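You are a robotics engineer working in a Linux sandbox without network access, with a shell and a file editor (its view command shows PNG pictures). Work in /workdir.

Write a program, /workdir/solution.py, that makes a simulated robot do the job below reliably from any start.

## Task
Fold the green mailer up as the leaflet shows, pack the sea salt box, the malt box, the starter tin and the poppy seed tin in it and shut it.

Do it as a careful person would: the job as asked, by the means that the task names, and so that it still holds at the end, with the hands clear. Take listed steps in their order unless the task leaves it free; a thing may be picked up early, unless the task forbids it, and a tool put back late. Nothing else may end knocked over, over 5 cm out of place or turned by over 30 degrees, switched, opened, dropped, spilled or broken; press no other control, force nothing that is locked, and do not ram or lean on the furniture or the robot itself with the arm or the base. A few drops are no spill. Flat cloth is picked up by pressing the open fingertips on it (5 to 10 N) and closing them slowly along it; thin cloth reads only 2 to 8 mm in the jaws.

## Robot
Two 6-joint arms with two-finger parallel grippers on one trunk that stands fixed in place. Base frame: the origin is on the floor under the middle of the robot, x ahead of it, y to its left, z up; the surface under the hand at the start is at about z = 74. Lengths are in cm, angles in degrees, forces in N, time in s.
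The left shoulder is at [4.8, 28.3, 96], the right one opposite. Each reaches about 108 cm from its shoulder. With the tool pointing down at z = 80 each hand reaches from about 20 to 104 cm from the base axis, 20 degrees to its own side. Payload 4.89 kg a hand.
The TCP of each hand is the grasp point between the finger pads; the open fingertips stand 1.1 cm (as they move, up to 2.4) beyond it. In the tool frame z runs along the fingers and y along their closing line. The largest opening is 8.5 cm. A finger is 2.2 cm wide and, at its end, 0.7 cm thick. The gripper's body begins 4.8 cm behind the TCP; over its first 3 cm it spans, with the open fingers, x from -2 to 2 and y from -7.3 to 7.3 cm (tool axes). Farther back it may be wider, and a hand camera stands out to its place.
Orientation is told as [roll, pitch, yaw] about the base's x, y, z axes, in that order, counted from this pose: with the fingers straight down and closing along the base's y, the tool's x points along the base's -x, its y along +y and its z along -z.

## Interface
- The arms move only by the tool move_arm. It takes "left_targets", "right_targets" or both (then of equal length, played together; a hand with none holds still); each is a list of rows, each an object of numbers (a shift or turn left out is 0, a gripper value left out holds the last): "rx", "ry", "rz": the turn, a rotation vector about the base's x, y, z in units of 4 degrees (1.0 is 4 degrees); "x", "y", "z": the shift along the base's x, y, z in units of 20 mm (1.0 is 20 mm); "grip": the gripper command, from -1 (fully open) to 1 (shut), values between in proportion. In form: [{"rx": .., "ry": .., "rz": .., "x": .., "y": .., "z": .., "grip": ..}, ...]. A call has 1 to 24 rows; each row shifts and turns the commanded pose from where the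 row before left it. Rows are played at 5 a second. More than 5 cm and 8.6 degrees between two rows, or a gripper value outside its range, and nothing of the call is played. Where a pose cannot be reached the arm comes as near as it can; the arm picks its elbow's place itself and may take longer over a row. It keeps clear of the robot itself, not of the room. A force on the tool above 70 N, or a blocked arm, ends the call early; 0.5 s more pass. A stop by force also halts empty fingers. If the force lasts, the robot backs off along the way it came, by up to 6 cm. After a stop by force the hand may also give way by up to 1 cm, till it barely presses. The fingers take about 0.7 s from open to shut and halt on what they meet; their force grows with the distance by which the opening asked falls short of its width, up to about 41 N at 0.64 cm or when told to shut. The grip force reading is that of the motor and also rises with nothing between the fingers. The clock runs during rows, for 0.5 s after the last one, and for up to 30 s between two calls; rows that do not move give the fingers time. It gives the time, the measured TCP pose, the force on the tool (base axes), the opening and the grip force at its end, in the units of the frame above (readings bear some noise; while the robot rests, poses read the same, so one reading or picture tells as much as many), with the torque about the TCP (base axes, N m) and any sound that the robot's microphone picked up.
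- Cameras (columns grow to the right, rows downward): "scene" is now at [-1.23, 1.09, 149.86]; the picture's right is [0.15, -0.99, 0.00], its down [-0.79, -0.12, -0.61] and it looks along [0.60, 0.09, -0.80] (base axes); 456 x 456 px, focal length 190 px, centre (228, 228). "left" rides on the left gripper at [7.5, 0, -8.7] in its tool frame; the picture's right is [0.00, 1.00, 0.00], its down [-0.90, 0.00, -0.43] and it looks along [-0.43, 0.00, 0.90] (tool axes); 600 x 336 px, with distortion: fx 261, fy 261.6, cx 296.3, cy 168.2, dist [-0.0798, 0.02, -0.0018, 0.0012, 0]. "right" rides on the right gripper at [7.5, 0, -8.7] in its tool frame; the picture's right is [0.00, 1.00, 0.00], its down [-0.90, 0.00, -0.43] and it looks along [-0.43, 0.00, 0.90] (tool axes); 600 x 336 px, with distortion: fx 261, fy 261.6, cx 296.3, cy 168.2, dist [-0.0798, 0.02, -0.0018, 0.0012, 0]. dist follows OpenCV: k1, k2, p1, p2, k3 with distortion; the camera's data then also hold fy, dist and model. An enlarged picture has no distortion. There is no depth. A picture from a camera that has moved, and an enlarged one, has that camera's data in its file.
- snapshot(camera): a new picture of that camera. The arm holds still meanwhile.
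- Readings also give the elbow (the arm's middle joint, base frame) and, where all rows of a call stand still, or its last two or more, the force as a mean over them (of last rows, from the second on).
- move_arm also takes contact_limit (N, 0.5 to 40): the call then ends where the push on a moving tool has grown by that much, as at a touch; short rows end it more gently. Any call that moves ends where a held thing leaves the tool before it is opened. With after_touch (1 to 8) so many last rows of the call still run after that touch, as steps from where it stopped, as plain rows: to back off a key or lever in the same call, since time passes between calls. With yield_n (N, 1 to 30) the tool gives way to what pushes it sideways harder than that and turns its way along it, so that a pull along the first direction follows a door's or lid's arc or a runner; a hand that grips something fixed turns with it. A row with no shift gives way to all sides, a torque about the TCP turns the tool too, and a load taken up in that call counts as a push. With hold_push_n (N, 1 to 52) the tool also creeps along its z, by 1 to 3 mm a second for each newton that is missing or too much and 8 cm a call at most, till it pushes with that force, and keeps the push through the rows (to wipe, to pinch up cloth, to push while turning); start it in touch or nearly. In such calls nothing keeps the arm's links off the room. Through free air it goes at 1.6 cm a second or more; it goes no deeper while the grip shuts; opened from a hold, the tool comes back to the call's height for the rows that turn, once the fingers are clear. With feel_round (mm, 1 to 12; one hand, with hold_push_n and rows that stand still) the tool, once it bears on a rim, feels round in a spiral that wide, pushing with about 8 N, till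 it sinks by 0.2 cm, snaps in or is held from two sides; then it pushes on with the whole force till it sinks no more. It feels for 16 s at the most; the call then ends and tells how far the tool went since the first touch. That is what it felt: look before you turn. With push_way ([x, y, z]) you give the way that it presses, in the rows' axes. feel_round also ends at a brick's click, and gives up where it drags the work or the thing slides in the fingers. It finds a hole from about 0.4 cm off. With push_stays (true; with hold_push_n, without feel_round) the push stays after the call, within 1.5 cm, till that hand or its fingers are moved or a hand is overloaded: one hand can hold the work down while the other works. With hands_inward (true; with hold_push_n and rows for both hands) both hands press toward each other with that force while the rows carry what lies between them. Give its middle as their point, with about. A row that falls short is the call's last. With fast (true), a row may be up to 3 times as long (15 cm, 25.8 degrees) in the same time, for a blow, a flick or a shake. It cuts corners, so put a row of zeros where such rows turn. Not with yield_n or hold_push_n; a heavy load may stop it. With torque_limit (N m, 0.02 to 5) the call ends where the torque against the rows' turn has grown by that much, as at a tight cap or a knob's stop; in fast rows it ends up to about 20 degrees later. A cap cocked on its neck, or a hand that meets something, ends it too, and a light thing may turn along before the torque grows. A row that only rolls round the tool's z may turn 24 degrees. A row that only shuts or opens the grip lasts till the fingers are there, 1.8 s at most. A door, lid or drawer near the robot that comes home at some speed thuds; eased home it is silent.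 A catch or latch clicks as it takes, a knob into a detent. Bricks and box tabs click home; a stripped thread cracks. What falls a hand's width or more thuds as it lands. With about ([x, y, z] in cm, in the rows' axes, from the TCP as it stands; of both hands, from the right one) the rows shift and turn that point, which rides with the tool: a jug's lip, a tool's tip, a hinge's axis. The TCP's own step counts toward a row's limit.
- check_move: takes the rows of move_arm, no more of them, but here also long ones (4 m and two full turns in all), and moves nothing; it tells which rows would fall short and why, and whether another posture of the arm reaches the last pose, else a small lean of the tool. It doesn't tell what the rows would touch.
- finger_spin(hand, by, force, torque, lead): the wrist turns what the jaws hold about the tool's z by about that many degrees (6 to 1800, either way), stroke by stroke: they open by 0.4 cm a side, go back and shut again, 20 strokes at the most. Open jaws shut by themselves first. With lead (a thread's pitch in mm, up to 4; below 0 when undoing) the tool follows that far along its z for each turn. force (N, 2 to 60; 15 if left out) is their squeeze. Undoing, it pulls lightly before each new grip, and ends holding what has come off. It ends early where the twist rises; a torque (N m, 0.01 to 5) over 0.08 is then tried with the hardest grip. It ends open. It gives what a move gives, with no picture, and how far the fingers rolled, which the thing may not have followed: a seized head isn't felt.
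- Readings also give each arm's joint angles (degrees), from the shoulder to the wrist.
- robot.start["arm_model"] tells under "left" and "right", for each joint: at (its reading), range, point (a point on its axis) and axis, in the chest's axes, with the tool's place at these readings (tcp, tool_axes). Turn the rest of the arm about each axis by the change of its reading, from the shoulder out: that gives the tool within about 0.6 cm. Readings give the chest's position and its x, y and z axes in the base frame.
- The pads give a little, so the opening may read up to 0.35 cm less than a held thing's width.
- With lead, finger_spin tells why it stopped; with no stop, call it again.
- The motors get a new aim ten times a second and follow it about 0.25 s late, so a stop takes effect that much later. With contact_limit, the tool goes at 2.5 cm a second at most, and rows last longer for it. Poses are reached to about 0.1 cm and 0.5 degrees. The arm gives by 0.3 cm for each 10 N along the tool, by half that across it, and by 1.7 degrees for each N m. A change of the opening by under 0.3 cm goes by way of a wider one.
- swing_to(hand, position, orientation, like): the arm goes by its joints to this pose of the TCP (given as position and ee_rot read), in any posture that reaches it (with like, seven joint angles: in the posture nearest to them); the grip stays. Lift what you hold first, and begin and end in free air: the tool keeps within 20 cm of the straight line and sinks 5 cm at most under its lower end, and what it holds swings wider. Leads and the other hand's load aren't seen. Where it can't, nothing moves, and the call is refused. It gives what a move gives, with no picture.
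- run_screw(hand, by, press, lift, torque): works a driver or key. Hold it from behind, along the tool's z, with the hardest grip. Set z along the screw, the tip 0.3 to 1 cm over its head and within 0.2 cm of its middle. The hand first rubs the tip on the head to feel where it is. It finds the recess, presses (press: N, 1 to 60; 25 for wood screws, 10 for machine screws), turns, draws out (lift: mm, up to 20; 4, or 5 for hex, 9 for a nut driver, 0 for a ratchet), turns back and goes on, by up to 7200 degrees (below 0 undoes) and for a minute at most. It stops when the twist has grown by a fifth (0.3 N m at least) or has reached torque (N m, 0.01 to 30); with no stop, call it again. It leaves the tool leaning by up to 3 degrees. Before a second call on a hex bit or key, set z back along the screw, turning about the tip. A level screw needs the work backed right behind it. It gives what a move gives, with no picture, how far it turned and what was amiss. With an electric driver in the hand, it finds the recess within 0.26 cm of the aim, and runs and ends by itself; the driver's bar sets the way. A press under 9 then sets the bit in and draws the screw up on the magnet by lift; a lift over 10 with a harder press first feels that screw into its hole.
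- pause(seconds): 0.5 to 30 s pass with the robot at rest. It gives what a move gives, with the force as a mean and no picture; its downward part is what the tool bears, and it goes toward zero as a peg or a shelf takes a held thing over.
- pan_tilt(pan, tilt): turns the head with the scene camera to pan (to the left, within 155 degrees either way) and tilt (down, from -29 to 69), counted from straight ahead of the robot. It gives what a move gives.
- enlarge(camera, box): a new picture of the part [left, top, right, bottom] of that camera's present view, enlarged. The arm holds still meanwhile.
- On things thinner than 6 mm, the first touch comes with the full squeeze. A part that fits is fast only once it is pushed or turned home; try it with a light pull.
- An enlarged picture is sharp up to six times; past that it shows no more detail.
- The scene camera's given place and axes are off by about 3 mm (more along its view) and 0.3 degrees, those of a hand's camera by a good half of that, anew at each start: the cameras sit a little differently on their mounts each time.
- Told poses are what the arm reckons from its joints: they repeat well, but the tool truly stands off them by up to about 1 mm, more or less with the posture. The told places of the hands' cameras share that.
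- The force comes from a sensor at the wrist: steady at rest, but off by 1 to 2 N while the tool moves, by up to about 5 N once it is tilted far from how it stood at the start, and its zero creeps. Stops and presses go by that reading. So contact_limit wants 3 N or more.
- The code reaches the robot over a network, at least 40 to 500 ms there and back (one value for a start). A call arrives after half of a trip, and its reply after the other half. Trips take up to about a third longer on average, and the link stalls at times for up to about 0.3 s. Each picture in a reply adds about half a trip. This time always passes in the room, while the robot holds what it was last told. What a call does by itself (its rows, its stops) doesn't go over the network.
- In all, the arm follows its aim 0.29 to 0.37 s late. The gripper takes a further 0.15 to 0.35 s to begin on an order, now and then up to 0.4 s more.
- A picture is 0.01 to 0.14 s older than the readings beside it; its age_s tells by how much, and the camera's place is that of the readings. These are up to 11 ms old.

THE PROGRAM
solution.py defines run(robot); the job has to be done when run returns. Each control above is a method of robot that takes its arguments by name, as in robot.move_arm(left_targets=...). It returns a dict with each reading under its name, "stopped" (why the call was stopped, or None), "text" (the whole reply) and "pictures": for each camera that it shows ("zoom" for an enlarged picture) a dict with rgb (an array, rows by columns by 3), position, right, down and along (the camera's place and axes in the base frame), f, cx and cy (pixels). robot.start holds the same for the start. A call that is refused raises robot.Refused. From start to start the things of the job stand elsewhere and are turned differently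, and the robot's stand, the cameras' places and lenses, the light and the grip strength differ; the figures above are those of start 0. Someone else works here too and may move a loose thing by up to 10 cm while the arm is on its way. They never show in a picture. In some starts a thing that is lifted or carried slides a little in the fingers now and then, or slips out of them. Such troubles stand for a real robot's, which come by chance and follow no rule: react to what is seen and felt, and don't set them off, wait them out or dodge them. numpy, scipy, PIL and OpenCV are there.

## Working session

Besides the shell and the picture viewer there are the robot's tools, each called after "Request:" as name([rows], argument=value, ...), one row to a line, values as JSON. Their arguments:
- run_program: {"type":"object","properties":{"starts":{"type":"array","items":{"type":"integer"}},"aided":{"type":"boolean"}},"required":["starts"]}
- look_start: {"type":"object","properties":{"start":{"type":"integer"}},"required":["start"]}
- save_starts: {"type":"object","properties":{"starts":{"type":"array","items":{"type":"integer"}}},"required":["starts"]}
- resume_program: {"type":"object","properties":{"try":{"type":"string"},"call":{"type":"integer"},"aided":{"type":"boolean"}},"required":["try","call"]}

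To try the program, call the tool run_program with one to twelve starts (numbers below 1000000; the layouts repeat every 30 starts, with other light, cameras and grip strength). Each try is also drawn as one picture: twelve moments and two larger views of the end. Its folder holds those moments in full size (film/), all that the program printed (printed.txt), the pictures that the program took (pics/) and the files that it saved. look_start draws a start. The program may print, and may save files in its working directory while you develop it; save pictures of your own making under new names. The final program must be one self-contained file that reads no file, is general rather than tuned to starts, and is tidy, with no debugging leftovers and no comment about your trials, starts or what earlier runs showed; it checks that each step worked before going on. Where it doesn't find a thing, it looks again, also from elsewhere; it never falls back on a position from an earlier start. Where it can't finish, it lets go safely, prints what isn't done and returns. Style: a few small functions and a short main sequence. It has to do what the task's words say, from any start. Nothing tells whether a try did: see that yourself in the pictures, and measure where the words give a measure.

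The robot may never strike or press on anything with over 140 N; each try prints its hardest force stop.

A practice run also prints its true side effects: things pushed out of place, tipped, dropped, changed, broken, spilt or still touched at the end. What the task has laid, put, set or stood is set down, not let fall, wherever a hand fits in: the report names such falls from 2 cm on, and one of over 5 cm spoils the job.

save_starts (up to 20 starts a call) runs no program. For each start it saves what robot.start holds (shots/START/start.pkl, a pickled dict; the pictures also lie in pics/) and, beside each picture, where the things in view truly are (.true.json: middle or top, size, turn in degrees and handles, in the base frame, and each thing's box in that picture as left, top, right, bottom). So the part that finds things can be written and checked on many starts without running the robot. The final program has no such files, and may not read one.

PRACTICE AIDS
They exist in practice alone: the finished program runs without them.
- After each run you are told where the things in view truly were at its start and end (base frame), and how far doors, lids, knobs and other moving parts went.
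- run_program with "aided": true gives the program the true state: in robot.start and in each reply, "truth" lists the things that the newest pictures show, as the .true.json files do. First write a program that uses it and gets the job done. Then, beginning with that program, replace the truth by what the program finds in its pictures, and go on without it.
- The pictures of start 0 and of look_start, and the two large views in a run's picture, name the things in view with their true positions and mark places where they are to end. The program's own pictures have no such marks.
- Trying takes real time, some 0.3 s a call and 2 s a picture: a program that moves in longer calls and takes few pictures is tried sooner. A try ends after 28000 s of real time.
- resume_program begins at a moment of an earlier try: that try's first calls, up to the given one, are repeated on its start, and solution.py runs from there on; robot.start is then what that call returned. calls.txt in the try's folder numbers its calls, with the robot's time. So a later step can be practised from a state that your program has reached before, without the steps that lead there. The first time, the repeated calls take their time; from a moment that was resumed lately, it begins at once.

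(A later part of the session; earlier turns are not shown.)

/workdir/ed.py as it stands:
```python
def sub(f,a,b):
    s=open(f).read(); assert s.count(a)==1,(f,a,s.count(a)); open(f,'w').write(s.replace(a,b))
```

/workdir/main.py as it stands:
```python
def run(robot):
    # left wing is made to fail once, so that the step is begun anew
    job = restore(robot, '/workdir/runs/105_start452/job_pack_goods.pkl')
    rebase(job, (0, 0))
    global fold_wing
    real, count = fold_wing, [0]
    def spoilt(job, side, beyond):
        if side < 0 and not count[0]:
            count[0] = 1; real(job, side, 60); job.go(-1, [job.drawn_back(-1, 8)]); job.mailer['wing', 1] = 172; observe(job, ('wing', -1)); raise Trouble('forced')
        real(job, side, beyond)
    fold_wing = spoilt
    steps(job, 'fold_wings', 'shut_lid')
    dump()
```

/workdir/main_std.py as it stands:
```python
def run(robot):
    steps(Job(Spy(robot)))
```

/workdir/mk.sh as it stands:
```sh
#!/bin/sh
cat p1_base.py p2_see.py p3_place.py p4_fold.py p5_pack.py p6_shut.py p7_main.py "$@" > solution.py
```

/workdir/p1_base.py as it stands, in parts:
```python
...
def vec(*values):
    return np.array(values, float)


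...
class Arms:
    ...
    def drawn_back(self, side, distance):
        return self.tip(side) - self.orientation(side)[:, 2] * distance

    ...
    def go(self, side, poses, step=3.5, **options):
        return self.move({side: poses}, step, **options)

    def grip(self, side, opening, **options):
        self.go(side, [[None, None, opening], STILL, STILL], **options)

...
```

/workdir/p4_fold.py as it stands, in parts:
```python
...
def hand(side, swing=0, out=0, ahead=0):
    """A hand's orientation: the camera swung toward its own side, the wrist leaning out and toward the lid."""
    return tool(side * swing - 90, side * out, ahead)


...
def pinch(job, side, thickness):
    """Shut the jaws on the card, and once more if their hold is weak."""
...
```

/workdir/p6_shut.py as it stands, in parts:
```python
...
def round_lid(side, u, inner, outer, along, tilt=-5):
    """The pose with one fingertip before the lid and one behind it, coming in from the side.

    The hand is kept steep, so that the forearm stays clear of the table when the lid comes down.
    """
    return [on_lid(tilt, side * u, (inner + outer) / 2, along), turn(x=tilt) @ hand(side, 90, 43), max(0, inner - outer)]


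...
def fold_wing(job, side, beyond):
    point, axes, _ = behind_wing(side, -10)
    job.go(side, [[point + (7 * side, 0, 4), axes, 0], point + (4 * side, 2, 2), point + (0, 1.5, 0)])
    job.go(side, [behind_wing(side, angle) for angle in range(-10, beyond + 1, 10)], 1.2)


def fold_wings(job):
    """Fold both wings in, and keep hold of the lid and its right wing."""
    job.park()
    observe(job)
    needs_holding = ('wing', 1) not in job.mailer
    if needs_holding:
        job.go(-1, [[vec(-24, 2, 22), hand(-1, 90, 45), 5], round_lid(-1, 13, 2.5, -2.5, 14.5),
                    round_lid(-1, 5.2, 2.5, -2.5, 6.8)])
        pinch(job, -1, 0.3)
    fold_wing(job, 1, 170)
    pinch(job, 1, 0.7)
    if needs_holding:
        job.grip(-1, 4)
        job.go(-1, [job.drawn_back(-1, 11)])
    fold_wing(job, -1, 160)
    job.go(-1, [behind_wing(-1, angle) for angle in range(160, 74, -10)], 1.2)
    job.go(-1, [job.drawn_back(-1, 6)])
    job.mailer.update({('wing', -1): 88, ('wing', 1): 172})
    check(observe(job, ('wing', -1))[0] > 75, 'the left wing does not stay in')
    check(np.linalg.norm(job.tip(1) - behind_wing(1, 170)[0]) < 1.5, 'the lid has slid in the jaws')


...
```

Request:
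resume_program(try="102_start452", call=284, aided=true)

```text
start 452: the program ran to its end; ended at 653 s after 36 calls; force stops 0; side effects: none; picture: runs/111_start452/film.png
truly, at the start (base frame, cm): green mailer middle [72.8, 5.4, 74.1], turned -79.0 degrees; sea salt box middle [73.7, 37.6, 74.9], turned 98.0 degrees; green mailer inside top [73.2, 5.5, 74.3], turned -79.0 degrees; malt box middle [90.5, -14.4, 74.9], turned -1.0 degrees; starter tin middle [101.1, 27.1, 74.9], turned -136.0 degrees; poppy seed tin middle [94.5, -24.4, 74.9], turned 23.0 degrees; green mailer left front ear middle [62.4, 14.9, 74.1], turned to -0.0 degrees (shut 90.0, open 0.0); green mailer left inner wall middle [69.1, 24.2, 74.1], turned to 0.0 degrees (shut 90.0, open 0.0); green mailer left wall top middle [69.7, 20.9, 74.1], turned to 0.0 degrees (shut 90.0, open 0.0); green mailer left outer wall middle [70.4, 17.6, 74.1], turned to -0.0 degrees (shut 90.0, open 0.0); green mailer front wall middle [64.6, 3.8, 74.1], turned to 0.0 degrees (shut 90.0, open 0.0); green mailer right front ear middle [66.9, -7.4, 74.1], turned to -0.0 degrees (shut 90.0, open 0.0); green mailer left back ear middle [78.7, 18.2, 74.1], turned to 0.0 degrees (shut 90.0, open 0.0); green mailer right inner wall middle [76.6, -13.3, 74.1], turned to 0.0 degrees (shut 90.0, open 0.0); green mailer right wall top middle [75.9, -10.1, 74.1], turned to 0.0 degrees (shut 90.0, open 0.0); green mailer right outer wall middle [75.3, -6.7, 74.1], turned to -0.0 degrees (shut 90.0, open 0.0)
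truly, at the end (base frame, cm): green mailer middle [75.1, 4.4, 74.1], turned -83.0 degrees; sea salt box middle [75.2, 7.4, 75.2], turned -172.0 degrees; green mailer inside top [75.5, 4.5, 74.3], turned -83.0 degrees; malt box middle [76.0, 1.7, 75.2], turned 7.0 degrees; starter tin middle [74.7, 8.0, 77.1], turned -124.0 degrees; poppy seed tin middle [75.9, 1.2, 77.1], turned 30.0 degrees; green mailer right lid wing middle [79.5, -2.8, 85.6], turned to 103.6 degrees (shut 90.0, open 0.0); green mailer tuck flap middle [81.0, 5.1, 93.4], turned to 1.0 degrees (shut 90.0, open 0.0); green mailer right wall top middle [76.2, -4.5, 80.3], turned to 80.8 degrees (shut 90.0, open 0.0); green mailer lid middle [80.8, 5.1, 85.5], turned to -1.3 degrees (shut 90.0, open 0.0); green mailer right outer wall middle [76.2, -4.8, 77.2], turned to 89.6 degrees (shut 90.0, open 0.0); green mailer right inner wall middle [76.1, -4.1, 77.4], turned to 98.4 degrees (shut 90.0, open 0.0); green mailer back wall middle [80.5, 5.1, 77.2], turned to 89.2 degrees (shut 90.0, open 0.0); green mailer front wall middle [69.7, 3.8, 77.2], turned to 88.8 degrees (shut 90.0, open 0.0); green mailer left lid wing middle [78.7, 15.2, 85.6], turned to 23.9 degrees (shut 90.0, open 0.0); green mailer left wall top middle [74.1, 13.4, 80.3], turned to 80.6 degrees (shut 90.0, open 0.0)
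truly, parts that move: green mailer left front ear turns from 90 (shut) to 0 (open) degrees: -0 at the start, -0 to 89.5 on the way, 89.5 at the end; green mailer left inner wall turns from 90 (shut) to 0 (open) degrees: 0 at the start, 0 to 98.6 on the way, 98.6 at the end; green mailer left wall top turns from 90 (shut) to 0 (open) degrees: 0 at the start, 0 to 80.6 on the way, 80.6 at the end; green mailer left outer wall turns from 90 (shut) to 0 (open) degrees: -0 at the start, -0 to 89.6 on the way, 89.6 at the end; green mailer front wall turns from 90 (shut) to 0 (open) degrees: 0 at the start, 0 to 89.1 on the way, 88.8 at the end; green mailer right front ear turns from 90 (shut) to 0 (open) degrees: -0 at the start, -0 to 89.5 on the way, 89.5 at the end; green mailer left back ear turns from 90 (shut) to 0 (open) degrees: 0 at the start, 0 to 0 on the way, 0 at the end; green mailer right inner wall turns from 90 (shut) to 0 (open) degrees: 0 at the start, 0 to 98.4 on the way, 98.4 at the end
599s #13 TROUBLE fold_wings forced l[-16.3 5.1 17.8] F[1 -1 2] w2.3 r[6.3 5.8 11.9] F[3 1 -1] w0.7
624s #23 TROUBLE fold_wings the fingers missed the card l[-46.4 -17.1 20.0] F[-0 -0 -1] w0.0 r[6.2 6.2 11.9] F[3 -0 -1] w0.5
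646s #32 TROUBLE fold_wings the fingers missed the card l[-45.2 -16.6 20.0] F[0 -1 -0] w0.0 r[6.2 6.2 11.9] F[3 -0 -0] w0.5
568s #2 observe [72.5 0.4 -89.4] e[0.2 0.1]1
576s #4 pinch w0.27 g37
588s #7 pinch w0.65 g38
599s #13 observe [73.0 0.5 -90.2] e[0.2 0.1]-0 LW=9/24
599s #13 TROUBLE fold_wings forced l[-16.3 5.1 17.8] F[1 -1 2] w2.3 r[6.3 5.8 11.9] F[3 1 -1] w0.7
err [0.15 0.09] -0.2 | BW=89 FW=89 LFE=90 LIW=99 LLW=24 LOW=90 LWT=81 LID=-4 RFE=90 RIW=98 RLW=172 ROW=90 RWT=81
612s #20 observe [73.7 0.6 -86.7] e[0.2 -0.0]0
624s #23 TROUBLE fold_wings the fingers missed the card l[-46.4 -17.1 20.0] F[-0 -0 -1] w0.0 r[6.2 6.2 11.9] F[3 -0 -1] w0.5
err [1.63 -0.41] 1.3 | BW=89 FW=89 LFE=90 LIW=99 LLW=24 LOW=90 LWT=81 LID=-4 RFE=90 RIW=98 RLW=172 ROW=90 RWT=81
634s #29 observe [74.5 2.4 -84.9] e[0.1 0.0]0
646s #32 TROUBLE fold_wings the fingers missed the card l[-45.2 -16.6 20.0] F[0 -1 -0] w0.0 r[6.2 6.2 11.9] F[3 -0 -0] w0.5
err [1.74 -0.33] 1.1 | BW=89 FW=89 LFE=90 LIW=99 LLW=24 LOW=90 LWT=81 LID=-4 RFE=90 RIW=98 RLW=172 ROW=90 RWT=81
```

```bash
cd /workdir && python - <<'E'
from ed import sub
sub('p6_shut.py', '''    needs_holding = ('wing', 1) not in job.mailer
    if needs_holding:
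        job.go(-1, [[vec(-24, 2, 22), hand(-1, 90, 45), 5], round_lid(-1, 13, 2.5, -2.5, 14.5),
                    round_lid(-1, 5.2, 2.5, -2.5, 6.8)])
        pinch(job, -1, 0.3)
    fold_wing(job, 1, 170)
    pinch(job, 1, 0.7)
    if needs_holding:
        job.grip(-1, 4)
        job.go(-1, [job.drawn_back(-1, 11)])
''', '''    job.go(-1, [[vec(-24, 2, 22), hand(-1, 90, 45), 5], round_lid(-1, 13, 2.5, -2.5, 14.5),
                round_lid(-1, 5.2, 2.5, -2.5, 6.8)])
    pinch(job, -1, 0.3)
    fold_wing(job, 1, 170)
    pinch(job, 1, 0.7)
    job.grip(-1, 4)
    job.go(-1, [job.drawn_back(-1, 11)])
''')
E
sed -i 's/real(job, side, 60)/real(job, side, 120); job.go(-1, [behind_wing(-1, a) for a in range(120, 40, -10)], 1.2)/' main.py; ./mk.sh pdev.py main.py
```

```text
(no output)
```

Request:
resume_program(try="102_start452", call=284, aided=true)

```text
start 452: the program ran to its end; ended at 698 s after 50 calls; force stops 0; side effects: none; picture: runs/112_start452/film.png
truly, at the start (base frame, cm): green mailer middle [72.8, 5.4, 74.1], turned -79.0 degrees; sea salt box middle [73.7, 37.6, 74.9], turned 98.0 degrees; green mailer inside top [73.2, 5.5, 74.3], turned -79.0 degrees; malt box middle [90.5, -14.4, 74.9], turned -1.0 degrees; starter tin middle [101.1, 27.1, 74.9], turned -136.0 degrees; poppy seed tin middle [94.5, -24.4, 74.9], turned 23.0 degrees; green mailer left front ear middle [62.4, 14.9, 74.1], turned to -0.0 degrees (shut 90.0, open 0.0); green mailer left inner wall middle [69.1, 24.2, 74.1], turned to 0.0 degrees (shut 90.0, open 0.0); green mailer left wall top middle [69.7, 20.9, 74.1], turned to 0.0 degrees (shut 90.0, open 0.0); green mailer left outer wall middle [70.4, 17.6, 74.1], turned to -0.0 degrees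 (shut 90.0, open 0.0); green mailer front wall middle [64.6, 3.8, 74.1], turned to 0.0 degrees (shut 90.0, open 0.0); green mailer right front ear middle [66.9, -7.4, 74.1], turned to -0.0 degrees (shut 90.0, open 0.0); green mailer left back ear middle [78.7, 18.2, 74.1], turned to 0.0 degrees (shut 90.0, open 0.0); green mailer right inner wall middle [76.6, -13.3, 74.1], turned to 0.0 degrees (shut 90.0, open 0.0); green mailer right wall top middle [75.9, -10.1, 74.1], turned to 0.0 degrees (shut 90.0, open 0.0); green mailer right outer wall middle [75.3, -6.7, 74.1], turned to -0.0 degrees (shut 90.0, open 0.0)
truly, at the end (base frame, cm): green mailer middle [75.5, 0.4, 74.1], turned -93.0 degrees; sea salt box middle [76.4, 3.3, 75.2], turned 178.0 degrees; malt box middle [76.3, -2.5, 75.2], turned 0.0 degrees; starter tin middle [76.9, 3.8, 77.1], turned -135.0 degrees; poppy seed tin middle [77.7, -3.2, 77.1], turned 33.0 degrees; green mailer left wall top middle [75.9, 9.4, 80.3], turned to 80.8 degrees (shut 90.0, open 0.0); green mailer right wall top middle [75.1, -8.6, 80.3], turned to 80.9 degrees (shut 90.0, open 0.0); green mailer right front ear middle [71.6, -8.4, 77.3], turned to 89.8 degrees (shut 90.0, open 0.0); green mailer left outer wall middle [75.9, 9.8, 77.2], turned to 89.6 degrees (shut 90.0, open 0.0); green mailer right outer wall middle [75.0, -8.9, 77.2], turned to 89.6 degrees (shut 90.0, open 0.0); green mailer left inner wall middle [75.8, 9.1, 77.4], turned to 98.5 degrees (shut 90.0, open 0.0); green mailer left lid wing middle [75.9, 8.7, 77.8], turned to 89.0 degrees (shut 90.0, open 0.0); green mailer right inner wall middle [75.1, -8.2, 77.4], turned to 98.3 degrees (shut 90.0, open 0.0); green mailer right lid wing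 middle [75.2, -7.3, 77.8], turned to 103.2 degrees (shut 90.0, open 0.0); green mailer lid middle [75.5, 0.4, 80.0], turned to 91.3 degrees (shut 90.0, open 0.0); green mailer front wall middle [69.7, 0.7, 77.1], turned to 82.7 degrees (shut 90.0, open 0.0)
truly, parts that move: green mailer left front ear turns from 90 (shut) to 0 (open) degrees: -0 at the start, -0 to 89.8 on the way, 89.8 at the end; green mailer left inner wall turns from 90 (shut) to 0 (open) degrees: 0 at the start, 0 to 98.6 on the way, 98.5 at the end; green mailer left wall top turns from 90 (shut) to 0 (open) degrees: 0 at the start, 0 to 80.8 on the way, 80.8 at the end; green mailer left outer wall turns from 90 (shut) to 0 (open) degrees: -0 at the start, -0 to 89.6 on the way, 89.6 at the end; green mailer front wall turns from 90 (shut) to 0 (open) degrees: 0 at the start, 0 to 89.1 on the way, 82.7 at the end; green mailer right front ear turns from 90 (shut) to 0 (open) degrees: -0 at the start, -0 to 89.8 on the way, 89.8 at the end; green mailer left back ear turns from 90 (shut) to 0 (open) degrees: 0 at the start, 0 to 0 on the way, 0 at the end; green mailer right inner wall turns from 90 (shut) to 0 (open) degrees: 0 at the start, 0 to 98.4 on the way, 98.3 at the end
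602s #14 TROUBLE fold_wings forced l[-16.6 4.5 17.8] F[1 -2 1] w1.2 r[6.4 5.8 11.9] F[4 1 -1] w0.7
ALL DONE err [0.11 -0.02] 0.5 | BW=91 FW=83 LFE=90 LIW=98 LLW=89 LOW=90 LWT=81 LID=91 RFE=90 RIW=98 RLW=103 ROW=90 RWT=81 TF=88 sea [-3.1 0.8 1.2] malt[2.7 0.9 1.2] star[-3.6 1.3 3.1] popp[3.4 2.4 3.1]
568s #2 observe [72.5 0.4 -89.4] e[0.2 0.1]1
576s #4 pinch w0.27 g36
587s #7 pinch w0.65 g40
602s #14 observe [73.1 0.7 -90.9] e[0.2 0.1]0 LW=62/63
602s #14 TROUBLE fold_wings forced l[-16.6 4.5 17.8] F[1 -2 1] w1.2 r[6.4 5.8 11.9] F[4 1 -1] w0.7
err [0.17 0.09] 0.1 | BW=89 FW=89 LFE=90 LIW=99 LLW=63 LOW=90 LWT=81 LID=-4 RFE=90 RIW=98 RLW=172 ROW=90 RWT=81
616s #21 observe [73.8 0.8 -87.2] e[0.1 0.1]1
624s #23 pinch w0.30 g37
635s #26 pinch w0.68 g41
652s #33 observe [74.6 0.7 -87.8] e[0.1 0.9]0 LW=85/86
652s #33 SAVED fold_wings
686s #45 observe [75.5 0.3 -92.5] e[0.1 -0.0]0
694s #49 lid_gap -0.30 err [0.11 -0.02] 0.5 | BW=91 FW=83 LFE=90 LIW=98 LLW=89 LOW=90 LWT=81 LID=91 RFE=90 RIW=98 RLW=103 ROW=90 RWT=81 TF=88
698s #50 SAVED shut_lid
ALL DONE err [0.11 -0.02] 0.5 | BW=91 FW=83 LFE=90 LIW=98 LLW=89 LOW=90 LWT=81 LID=91 RFE=90 RIW=98 RLW=103 ROW=90 RWT=81 TF=88 sea [-3.1 0.8 1.2] malt[2.7 0.9 1.2] star[-3.6 1.3 3.1] popp[3.4 2.4 3.1]
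```

```bash
cd /workdir; cp main_std.py main.py; ./mk.sh pdev.py main.py
```

```text
(no output)
```

Request:
run_program(starts=[438,460,467,474,481,488,495,502,509,516,523,530], aided=true)

```text
start 438: the program ran to its end; ended at 698 s after 366 calls; force stops 0; side effects: none; picture: runs/113_start438/film.png
truly, at the start (base frame, cm): green mailer middle [76.7, 4.2, 74.1], turned -57.0 degrees; sea salt box middle [72.7, 32.6, 74.9], turned 118.0 degrees; green mailer inside top [77.0, 4.4, 74.3], turned -57.0 degrees; malt box middle [67.8, -14.6, 74.9], turned 101.0 degrees; starter tin middle [77.6, 42.6, 74.9], turned -97.0 degrees; poppy seed tin middle [74.8, -26.5, 74.9], turned 162.0 degrees; green mailer left inner wall middle [66.1, 20.1, 74.1], turned to 0.0 degrees (shut 90.0, open 0.0); green mailer left wall top middle [68.0, 17.4, 74.1], turned to 0.0 degrees (shut 90.0, open 0.0); green mailer left front ear middle [63.5, 9.1, 74.1], turned to -0.0 degrees (shut 90.0, open 0.0); green mailer left outer wall middle [69.8, 14.5, 74.1], turned to -0.0 degrees (shut 90.0, open 0.0); green mailer left back ear middle [77.3, 18.3, 74.1], turned to 0.0 degrees (shut 90.0, open 0.0); blue handle middle [70.9, 51.0, 77.0], turned 0.0 degrees; green mailer front wall middle [69.6, -0.5, 74.1], turned to 0.0 degrees (shut 90.0, open 0.0); green mailer right front ear middle [76.0, -9.9, 74.1], turned to -0.0 degrees (shut 90.0, open 0.0); green mailer left lid wing middle [84.9, 22.2, 74.1], turned to 0.0 degrees (shut 90.0, open 0.0); green mailer back wall middle [83.7, 8.9, 74.1], turned to -0.0 degrees (shut 90.0, open 0.0)
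truly, at the end (base frame, cm): green mailer middle [73.8, 3.7, 74.1], turned -99.0 degrees; sea salt box middle [74.4, 6.5, 75.2], turned 170.0 degrees; green mailer inside top [74.2, 3.7, 74.3], turned -99.0 degrees; malt box middle [73.5, 1.0, 75.2], turned 171.0 degrees; starter tin middle [74.3, 7.0, 77.1], turned -105.0 degrees; green mailer left wall top middle [75.3, 12.6, 80.3], turned to 80.7 degrees (shut 90.0, open 0.0); green mailer right wall top middle [72.4, -5.2, 80.3], turned to 82.0 degrees (shut 90.0, open 0.0); green mailer left front ear middle [71.9, 13.1, 77.3], turned to 89.5 degrees (shut 90.0, open 0.0); green mailer right front ear middle [69.1, -4.6, 77.3], turned to 89.7 degrees (shut 90.0, open 0.0); blue handle middle [70.9, 51.0, 77.0], turned 0.0 degrees; green mailer left outer wall middle [75.3, 12.9, 77.2], turned to 89.6 degrees (shut 90.0, open 0.0); green mailer right outer wall middle [72.4, -5.5, 77.2], turned to 89.6 degrees (shut 90.0, open 0.0); green mailer left inner wall middle [75.2, 12.2, 77.4], turned to 98.5 degrees (shut 90.0, open 0.0); green mailer right inner wall middle [72.5, -4.8, 77.3], turned to 97.3 degrees (shut 90.0, open 0.0); green mailer left lid wing middle [75.2, 11.8, 77.8], turned to 89.0 degrees (shut 90.0, open 0.0); green mailer right lid wing middle [72.7, -3.9, 77.8], turned to 103.2 degrees (shut 90.0, open 0.0)
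truly, parts that move: green mailer left inner wall turns from 90 (shut) to 0 (open) degrees: 0 at the start, 0 to 100.8 on the way, 98.5 at the end; green mailer left wall top turns from 90 (shut) to 0 (open) degrees: 0 at the start, 0 to 98.8 on the way, 80.7 at the end; green mailer left front ear turns from 90 (shut) to 0 (open) degrees: -0 at the start, -0 to 167.6 on the way, 89.5 at the end; green mailer left outer wall turns from 90 (shut) to 0 (open) degrees: -0 at the start, -0 to 90.3 on the way, 89.6 at the end; green mailer left back ear turns from 90 (shut) to 0 (open) degrees: 0 at the start, -68.7 to 158.8 on the way, 89.5 at the end; green mailer front wall turns from 90 (shut) to 0 (open) degrees: 0 at the start, -3 to 89.9 on the way, 82.9 at the end; green mailer right front ear turns from 90 (shut) to 0 (open) degrees: -0 at the start, -0 to 167.7 on the way, 89.7 at the end; green mailer left lid wing turns from 90 (shut) to 0 (open) degrees: 0 at the start, 0 to 158.1 on the way, 89 at the end
ALL DONE err [-0.03 0.04] 0.5 | BW=91 FW=83 LBE=90 LFE=90 LIW=98 LLW=89 LOW=90 LWT=81 LID=91 RBE=90 RFE=90 RIW=97 RLW=103 ROW=90 RWT=82 TF=88 sea [-2.8 0.1 1.2] malt[2.7 0.1 1.2] star[-3.3 -0.0 3.1] popp[3.3 -0.2 3.1]

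start 460: the program ran to its end; ended at 684 s after 335 calls; force stops 0; side effects: none; picture: runs/113_start460/film.png
truly, at the start (base frame, cm): green mailer middle [85.6, 6.6, 74.1], turned 125.0 degrees; sea salt box middle [93.9, 28.1, 74.9], turned 15.0 degrees; green mailer inside top [85.3, 6.4, 74.3], turned 125.0 degrees; malt box middle [96.2, -38.6, 74.9], turned -29.0 degrees; starter tin middle [76.7, 33.5, 74.9], turned -53.0 degrees; poppy seed tin middle [82.2, -42.7, 74.9], turned -77.0 degrees; green mailer left lid wing middle [78.0, -11.6, 74.1], turned to 0.0 degrees (shut 90.0, open 0.0); green mailer tuck flap middle [65.5, -7.7, 74.1], turned to -0.0 degrees (shut 90.0, open 0.0); green mailer left back ear middle [85.4, -7.5, 74.1], turned to 0.0 degrees (shut 90.0, open 0.0); green mailer lid middle [72.0, -3.1, 74.1], turned to -0.0 degrees (shut 90.0, open 0.0); green mailer right inner wall middle [74.5, 22.2, 74.1], turned to 0.0 degrees (shut 90.0, open 0.0); blue t-shirt middle [79.7, -68.5, 76.2], its own corners (two of the hem, then the upper outer ends) [[84.8, -66.2, 74.3], [79.3, -69.1, 74.2], [76.5, -62.3, 74.1], [84.1, -80.0, 74.1]], the middle of its top edge [75.2, -72.0, 74.2], 22% lying open; green mailer right lid wing middle [65.9, 5.4, 74.1], turned to 0.0 degrees (shut 90.0, open 0.0); blue handle middle [75.9, 41.0, 77.0], turned 0.0 degrees; green mailer right back ear middle [72.2, 11.0, 74.1], turned to 0.0 degrees (shut 90.0, open 0.0); green mailer right wall top middle [76.5, 19.5, 74.1], turned to 0.0 degrees (shut 90.0, open 0.0)
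truly, at the end (base frame, cm): green mailer middle [78.7, -1.5, 74.1], turned -94.0 degrees; sea salt box middle [79.4, 1.3, 75.2], turned -2.0 degrees; green mailer inside top [79.1, -1.6, 74.3], turned -94.0 degrees; malt box middle [79.1, -4.3, 75.2], turned -4.0 degrees; starter tin middle [78.9, 1.9, 77.1], turned -114.0 degrees; blue handle middle [75.9, 41.0, 77.0], turned 0.0 degrees; green mailer right wall top middle [78.0, -10.5, 80.3], turned to 80.7 degrees (shut 90.0, open 0.0); green mailer left wall top middle [79.3, 7.5, 80.2], turned to 93.9 degrees (shut 90.0, open 0.0); green mailer right front ear middle [74.7, -10.3, 77.3], turned to 89.4 degrees (shut 90.0, open 0.0); green mailer left front ear middle [76.0, 7.7, 77.3], turned to 89.4 degrees (shut 90.0, open 0.0); red handle middle [85.9, 40.0, 77.0], turned 0.0 degrees; green mailer right outer wall middle [78.0, -10.9, 77.2], turned to 89.6 degrees (shut 90.0, open 0.0); green mailer left outer wall middle [79.4, 7.8, 77.2], turned to 89.6 degrees (shut 90.0, open 0.0); green mailer right inner wall middle [78.0, -10.1, 77.4], turned to 98.6 degrees (shut 90.0, open 0.0); green mailer left inner wall middle [79.3, 7.1, 77.2], turned to 85.5 degrees (shut 90.0, open 0.0); green mailer left lid wing middle [79.4, 6.7, 77.8], turned to 89.0 degrees (shut 90.0, open 0.0)
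truly, parts that move: green mailer left lid wing turns from 90 (shut) to 0 (open) degrees: 0 at the start, 0 to 156.1 on the way, 89 at the end; green mailer tuck flap turns from 90 (shut) to 0 (open) degrees: -0 at the start, -0 to 110.7 on the way, 88.2 at the end; green mailer left back ear turns from 90 (shut) to 0 (open) degrees: 0 at the start, -69.8 to 158.5 on the way, 89.5 at the end; green mailer lid turns from 90 (shut) to 0 (open) degrees: -0 at the start, -4.8 to 91.3 on the way, 91.3 at the end; green mailer right inner wall turns from 90 (shut) to 0 (open) degrees: 0 at the start, 0 to 109.3 on the way, 98.6 at the end; green mailer right lid wing turns from 90 (shut) to 0 (open) degrees: 0 at the start, 0 to 172 on the way, 103.3 at the end; green mailer right back ear turns from 90 (shut) to 0 (open) degrees: 0 at the start, -69.8 to 159.4 on the way, 89.5 at the end; green mailer right wall top turns from 90 (shut) to 0 (open) degrees: 0 at the start, 0 to 80.7 on the way, 80.7 at the end
ALL DONE err [-0.10 0.02] -0.1 | BW=91 FW=85 LBE=90 LFE=89 LIW=86 LLW=89 LOW=90 LWT=94 LID=91 RBE=90 RFE=89 RIW=99 RLW=103 ROW=90 RWT=81 TF=88 sea [-2.7 0.5 1.2] malt[2.9 0.6 1.2] star[-3.3 -0.1 3.1] popp[3.4 0.0 3.1]

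start 467: the program ran to its end; ended at 564 s after 305 calls; force stops 0; side effects: none; picture: runs/113_start467/film.png
truly, at the start (base frame, cm): green mailer middle [72.4, -7.9, 74.1], turned -62.0 degrees; sea salt box middle [84.9, 20.6, 74.9], turned 119.0 degrees; green mailer inside top [72.7, -7.7, 74.3], turned -62.0 degrees; malt box middle [98.4, -26.7, 74.9], turned -133.0 degrees; starter tin middle [73.3, 24.3, 74.9], turned -1.0 degrees; poppy seed tin middle [74.2, -36.5, 74.9], turned -15.0 degrees; green mailer left inner wall middle [63.5, 9.0, 74.1], turned to 0.0 degrees (shut 90.0, open 0.0); green mailer left wall top middle [65.0, 6.1, 74.1], turned to 0.0 degrees (shut 90.0, open 0.0); green mailer left outer wall middle [66.6, 3.1, 74.1], turned to -0.0 degrees (shut 90.0, open 0.0); blue handle middle [70.9, 36.0, 77.0], turned 0.0 degrees; green mailer left front ear middle [59.7, -1.7, 74.1], turned to -0.0 degrees (shut 90.0, open 0.0); green mailer left back ear middle [74.4, 6.1, 74.1], turned to 0.0 degrees (shut 90.0, open 0.0); green mailer front wall middle [64.9, -11.8, 74.1], turned to 0.0 degrees (shut 90.0, open 0.0); green mailer right front ear middle [70.3, -21.8, 74.1], turned to -0.0 degrees (shut 90.0, open 0.0); red handle middle [80.9, 35.0, 77.0], turned 0.0 degrees; green mailer left lid wing middle [82.3, 9.2, 74.1], turned to 0.0 degrees (shut 90.0, open 0.0)
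truly, at the end (base frame, cm): green mailer middle [73.2, -5.8, 74.1], turned -96.0 degrees; sea salt box middle [73.3, -3.0, 75.2], turned 173.0 degrees; green mailer inside top [73.6, -5.8, 74.3], turned -96.0 degrees; malt box middle [72.7, -8.7, 75.2], turned 175.0 degrees; starter tin middle [73.4, -2.4, 77.1], turned -4.0 degrees; blue handle middle [70.9, 36.0, 77.0], turned 0.0 degrees; green mailer left wall top middle [74.2, 3.2, 80.3], turned to 86.5 degrees (shut 90.0, open 0.0); green mailer right wall top middle [72.2, -14.7, 80.3], turned to 82.3 degrees (shut 90.0, open 0.0); red handle middle [80.9, 35.0, 77.0], turned 0.0 degrees; green mailer left front ear middle [70.8, 3.6, 77.3], turned to 89.4 degrees (shut 90.0, open 0.0); green mailer right front ear middle [68.8, -14.4, 77.3], turned to 89.4 degrees (shut 90.0, open 0.0); green mailer left outer wall middle [74.2, 3.5, 77.2], turned to 89.5 degrees (shut 90.0, open 0.0); green mailer right outer wall middle [72.2, -15.1, 77.2], turned to 89.6 degrees (shut 90.0, open 0.0); green mailer left inner wall middle [74.1, 2.8, 77.3], turned to 92.8 degrees (shut 90.0, open 0.0); green mailer left lid wing middle [74.2, 2.4, 77.8], turned to 89.0 degrees (shut 90.0, open 0.0); green mailer right inner wall middle [72.2, -14.4, 77.3], turned to 97.0 degrees (shut 90.0, open 0.0)
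truly, parts that move: green mailer left inner wall turns from 90 (shut) to 0 (open) degrees: 0 at the start, 0 to 100.2 on the way, 92.8 at the end; green mailer left wall top turns from 90 (shut) to 0 (open) degrees: 0 at the start, -0.6 to 99 on the way, 86.5 at the end; green mailer left outer wall turns from 90 (shut) to 0 (open) degrees: -0 at the start, -0 to 90.4 on the way, 89.5 at the end; green mailer left front ear turns from 90 (shut) to 0 (open) degrees: -0 at the start, -0 to 168.7 on the way, 89.4 at the end; green mailer left back ear turns from 90 (shut) to 0 (open) degrees: 0 at the start, -70.3 to 158.4 on the way, 89.5 at the end; green mailer front wall turns from 90 (shut) to 0 (open) degrees: 0 at the start, -3 to 89.8 on the way, 83.3 at the end; green mailer right front ear turns from 90 (shut) to 0 (open) degrees: -0 at the start, -0 to 166.7 on the way, 89.4 at the end; green mailer left lid wing turns from 90 (shut) to 0 (open) degrees: 0 at the start, 0 to 158 on the way, 89 at the end
ALL DONE err [0.09 -0.03] -0.5 | BW=91 FW=83 LBE=90 LFE=89 LIW=93 LLW=89 LOW=90 LWT=86 LID=91 RBE=90 RFE=89 RIW=97 RLW=103 ROW=90 RWT=82 TF=88 sea [-2.9 -0.2 1.2] malt[2.9 -0.1 1.2] star[-3.5 -0.2 3.1] popp[3.2 -0.1 3.1]

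start 474: the program ran to its end; ended at 569 s after 264 calls; force stops 0; side effects: none; picture: runs/113_start474/film.png
truly, at the start (base frame, cm): green mailer middle [87.2, 2.8, 74.1], turned 71.0 degrees; sea salt box middle [87.1, 32.6, 74.9], turned 88.0 degrees; green mailer inside top [86.8, 2.9, 74.3], turned 71.0 degrees; malt box middle [74.9, -23.4, 74.9], turned -82.0 degrees; starter tin middle [70.0, 31.5, 74.9], turned 13.0 degrees; poppy seed tin middle [88.7, -35.2, 74.9], turned 128.0 degrees; green mailer left inner wall middle [80.8, -15.2, 74.1], turned to 0.0 degrees (shut 90.0, open 0.0); green mailer left back ear middle [75.5, -5.1, 74.1], turned to 0.0 degrees (shut 90.0, open 0.0); green mailer left lid wing middle [67.9, -1.4, 74.1], turned to 0.0 degrees (shut 90.0, open 0.0); green mailer left wall top middle [81.9, -12.1, 74.1], turned to 0.0 degrees (shut 90.0, open 0.0); green mailer left outer wall middle [83.0, -8.9, 74.1], turned to -0.0 degrees (shut 90.0, open 0.0); green mailer tuck flap middle [63.9, 11.0, 74.1], turned to -0.0 degrees (shut 90.0, open 0.0); green mailer left front ear middle [91.2, -10.7, 74.1], turned to -0.0 degrees (shut 90.0, open 0.0); green mailer lid middle [71.4, 8.4, 74.1], turned to -0.0 degrees (shut 90.0, open 0.0); green mailer back wall middle [79.2, 5.6, 74.1], turned to -0.0 degrees (shut 90.0, open 0.0); green mailer right lid wing middle [74.8, 18.3, 74.1], turned to 0.0 degrees (shut 90.0, open 0.0)
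truly, at the end (base frame, cm): green mailer middle [77.8, 0.5, 74.1], turned -87.0 degrees; sea salt box middle [87.1, 32.6, 74.9], turned 88.0 degrees; green mailer inside top [78.2, 0.5, 74.3], turned -87.0 degrees; malt box middle [70.6, -30.4, 74.9], turned -1.0 degrees; starter tin middle [70.0, 31.5, 74.9], turned 13.0 degrees; poppy seed tin middle [88.7, -35.2, 74.9], turned 128.0 degrees; green mailer tuck flap middle [83.3, 0.8, 93.4], turned to 1.0 degrees (shut 90.0, open 0.0); green mailer right lid wing middle [83.7, -9.7, 85.5], turned to 1.0 degrees (shut 90.0, open 0.0); green mailer right wall top middle [78.2, -8.5, 80.3], turned to 82.6 degrees (shut 90.0, open 0.0); green mailer lid middle [83.3, 0.8, 85.5], turned to 0.2 degrees (shut 90.0, open 0.0); green mailer right front ear middle [74.8, -8.6, 77.3], turned to 89.4 degrees (shut 90.0, open 0.0); green mailer right inner wall middle [78.2, -8.1, 77.3], turned to 96.7 degrees (shut 90.0, open 0.0); green mailer right outer wall middle [78.2, -8.8, 77.2], turned to 89.6 degrees (shut 90.0, open 0.0); green mailer left lid wing middle [82.8, 11.2, 85.5], turned to 1.1 degrees (shut 90.0, open 0.0); green mailer front wall middle [72.1, 0.2, 77.1], turned to 83.0 degrees (shut 90.0, open 0.0); green mailer right back ear middle [81.3, -8.4, 77.1], turned to 89.5 degrees (shut 90.0, open 0.0)
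truly, parts that move: green mailer left inner wall turns from 90 (shut) to 0 (open) degrees: 0 at the start, 0 to 114.9 on the way, 53.8 at the end; green mailer left back ear turns from 90 (shut) to 0 (open) degrees: 0 at the start, -66.2 to 157.4 on the way, 66.2 at the end; green mailer left lid wing turns from 90 (shut) to 0 (open) degrees: 0 at the start, 0 to 8.6 on the way, 1.1 at the end; green mailer left wall top turns from 90 (shut) to 0 (open) degrees: 0 at the start, -0.6 to 99 on the way, 8.6 at the end; green mailer left outer wall turns from 90 (shut) to 0 (open) degrees: -0 at the start, -14.6 to 90.3 on the way, -13.5 at the end; green mailer tuck flap turns from 90 (shut) to 0 (open) degrees: -0 at the start, -0 to 2.1 on the way, 1 at the end; green mailer left front ear turns from 90 (shut) to 0 (open) degrees: -0 at the start, -0 to 168.8 on the way, 69 at the end; green mailer lid turns from 90 (shut) to 0 (open) degrees: -0 at the start, -0.1 to 7.1 on the way, 0.2 at the end
556s #259 TROUBLE fold_side_walls the mailer is not folded as it should be l[-22.1 0.0 11.0] F[-0 1 -1] w0.4 r[5.1 -5.4 3.7] F[-0 -1 5] w0.3

start 481: the program ran to its end; ended at 696 s after 317 calls; force stops 0; side effects: none; picture: runs/113_start481/film.png
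truly, at the start (base frame, cm): green mailer middle [76.0, 1.8, 74.1], turned -56.0 degrees; sea salt box middle [84.5, 37.1, 74.9], turned 141.0 degrees; green mailer inside top [76.4, 2.0, 74.3], turned -56.0 degrees; malt box middle [97.6, -17.8, 74.9], turned 30.0 degrees; starter tin middle [74.8, 37.0, 74.9], turned 115.0 degrees; poppy seed tin middle [76.0, -28.5, 74.9], turned 123.0 degrees; blue handle middle [70.9, 46.0, 77.0], turned 0.0 degrees; green mailer front wall middle [69.0, -3.0, 74.1], turned to 0.0 degrees (shut 90.0, open 0.0); red handle middle [80.9, 45.0, 77.0], turned 0.0 degrees; green mailer right front ear middle [75.5, -12.3, 74.1], turned to -0.0 degrees (shut 90.0, open 0.0); green mailer left inner wall middle [65.3, 17.6, 74.1], turned to 0.0 degrees (shut 90.0, open 0.0); green mailer left front ear middle [62.8, 6.5, 74.1], turned to -0.0 degrees (shut 90.0, open 0.0); green mailer left wall top middle [67.2, 14.8, 74.1], turned to 0.0 degrees (shut 90.0, open 0.0); green mailer left back ear middle [76.6, 15.8, 74.1], turned to 0.0 degrees (shut 90.0, open 0.0); green mailer left lid wing middle [84.1, 19.8, 74.1], turned to 0.0 degrees (shut 90.0, open 0.0); green mailer left outer wall middle [69.1, 12.0, 74.1], turned to -0.0 degrees (shut 90.0, open 0.0)
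truly, at the end (base frame, cm): green mailer middle [73.4, 3.4, 74.1], turned -99.0 degrees; sea salt box middle [73.9, 6.4, 75.2], turned 169.0 degrees; green mailer inside top [73.8, 3.4, 74.3], turned -99.0 degrees; malt box middle [72.7, 0.9, 75.2], turned -8.0 degrees; starter tin middle [74.0, 7.0, 77.1], turned 75.0 degrees; blue handle middle [70.9, 46.0, 77.0], turned 0.0 degrees; red handle middle [80.9, 45.0, 77.0], turned 0.0 degrees; green mailer right wall top middle [72.0, -5.5, 80.3], turned to 81.1 degrees (shut 90.0, open 0.0); green mailer left wall top middle [74.8, 12.3, 80.3], turned to 83.2 degrees (shut 90.0, open 0.0); green mailer right front ear middle [68.6, -4.9, 77.3], turned to 89.4 degrees (shut 90.0, open 0.0); green mailer left front ear middle [71.5, 12.9, 77.3], turned to 89.7 degrees (shut 90.0, open 0.0); green mailer right outer wall middle [71.9, -5.8, 77.2], turned to 89.6 degrees (shut 90.0, open 0.0); green mailer left outer wall middle [74.9, 12.7, 77.2], turned to 89.6 degrees (shut 90.0, open 0.0); green mailer right inner wall middle [72.0, -5.1, 77.4], turned to 98.2 degrees (shut 90.0, open 0.0); green mailer left inner wall middle [74.8, 12.0, 77.3], turned to 96.0 degrees (shut 90.0, open 0.0); green mailer left lid wing middle [74.8, 11.5, 77.8], turned to 89.0 degrees (shut 90.0, open 0.0)
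truly, parts that move: green mailer front wall turns from 90 (shut) to 0 (open) degrees: 0 at the start, -2.7 to 89.6 on the way, 83 at the end; green mailer right front ear turns from 90 (shut) to 0 (open) degrees: -0 at the start, -0 to 168.2 on the way, 89.4 at the end; green mailer left inner wall turns from 90 (shut) to 0 (open) degrees: 0 at the start, 0 to 106.5 on the way, 96 at the end; green mailer left front ear turns from 90 (shut) to 0 (open) degrees: -0 at the start, -0 to 165.6 on the way, 89.7 at the end; green mailer left wall top turns from 90 (shut) to 0 (open) degrees: 0 at the start, 0 to 99.2 on the way, 83.2 at the end; green mailer left back ear turns from 90 (shut) to 0 (open) degrees: 0 at the start, -51.1 to 158.5 on the way, 89.5 at the end; green mailer left lid wing turns from 90 (shut) to 0 (open) degrees: 0 at the start, 0 to 156.6 on the way, 89 at the end; green mailer left outer wall turns from 90 (shut) to 0 (open) degrees: -0 at the start, -0 to 90.3 on the way, 89.6 at the end
ALL DONE err [-0.17 -0.01] 0.0 | BW=91 FW=83 LBE=90 LFE=90 LIW=96 LLW=89 LOW=90 LWT=83 LID=91 RBE=90 RFE=89 RIW=98 RLW=103 ROW=90 RWT=81 TF=88 sea [-2.9 0.0 1.2] malt[2.8 -0.3 1.2] star[-3.5 0.0 3.1] popp[3.2 -0.4 3.1]

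start 488: the program ran to its end; ended at 696 s after 352 calls; force stops 0; side effects: none; picture: runs/113_start488/film.png
truly, at the start (base frame, cm): green mailer middle [80.4, -3.9, 74.1], turned -169.0 degrees; sea salt box middle [74.1, 32.6, 74.9], turned -142.0 degrees; green mailer inside top [80.5, -4.3, 74.3], turned -169.0 degrees; malt box middle [65.5, -22.2, 74.9], turned -44.0 degrees; starter tin middle [65.8, 34.2, 74.9], turned 65.0 degrees; poppy seed tin middle [66.6, -30.8, 74.9], turned -8.0 degrees; green mailer right inner wall middle [61.6, -7.5, 74.1], turned to -0.0 degrees (shut 90.0, open 0.0); green mailer right wall top middle [64.9, -6.9, 74.1], turned to -0.0 degrees (shut 90.0, open 0.0); green mailer right back ear middle [70.8, -14.2, 74.1], turned to 0.0 degrees (shut 90.0, open 0.0); green mailer right outer wall middle [68.2, -6.3, 74.1], turned to -0.0 degrees (shut 90.0, open 0.0); green mailer right lid wing middle [73.3, -22.4, 74.1], turned to 0.0 degrees (shut 90.0, open 0.0); blue handle middle [70.9, 46.0, 77.0], turned 0.0 degrees; green mailer right front ear middle [67.7, 2.1, 74.1], turned to -0.0 degrees (shut 90.0, open 0.0); red handle middle [80.9, 45.0, 77.0], turned 0.0 degrees; yellow handle middle [69.9, 54.5, 77.0], turned 0.0 degrees; green mailer back wall middle [82.0, -12.3, 74.1], turned to -0.0 degrees (shut 90.0, open 0.0)
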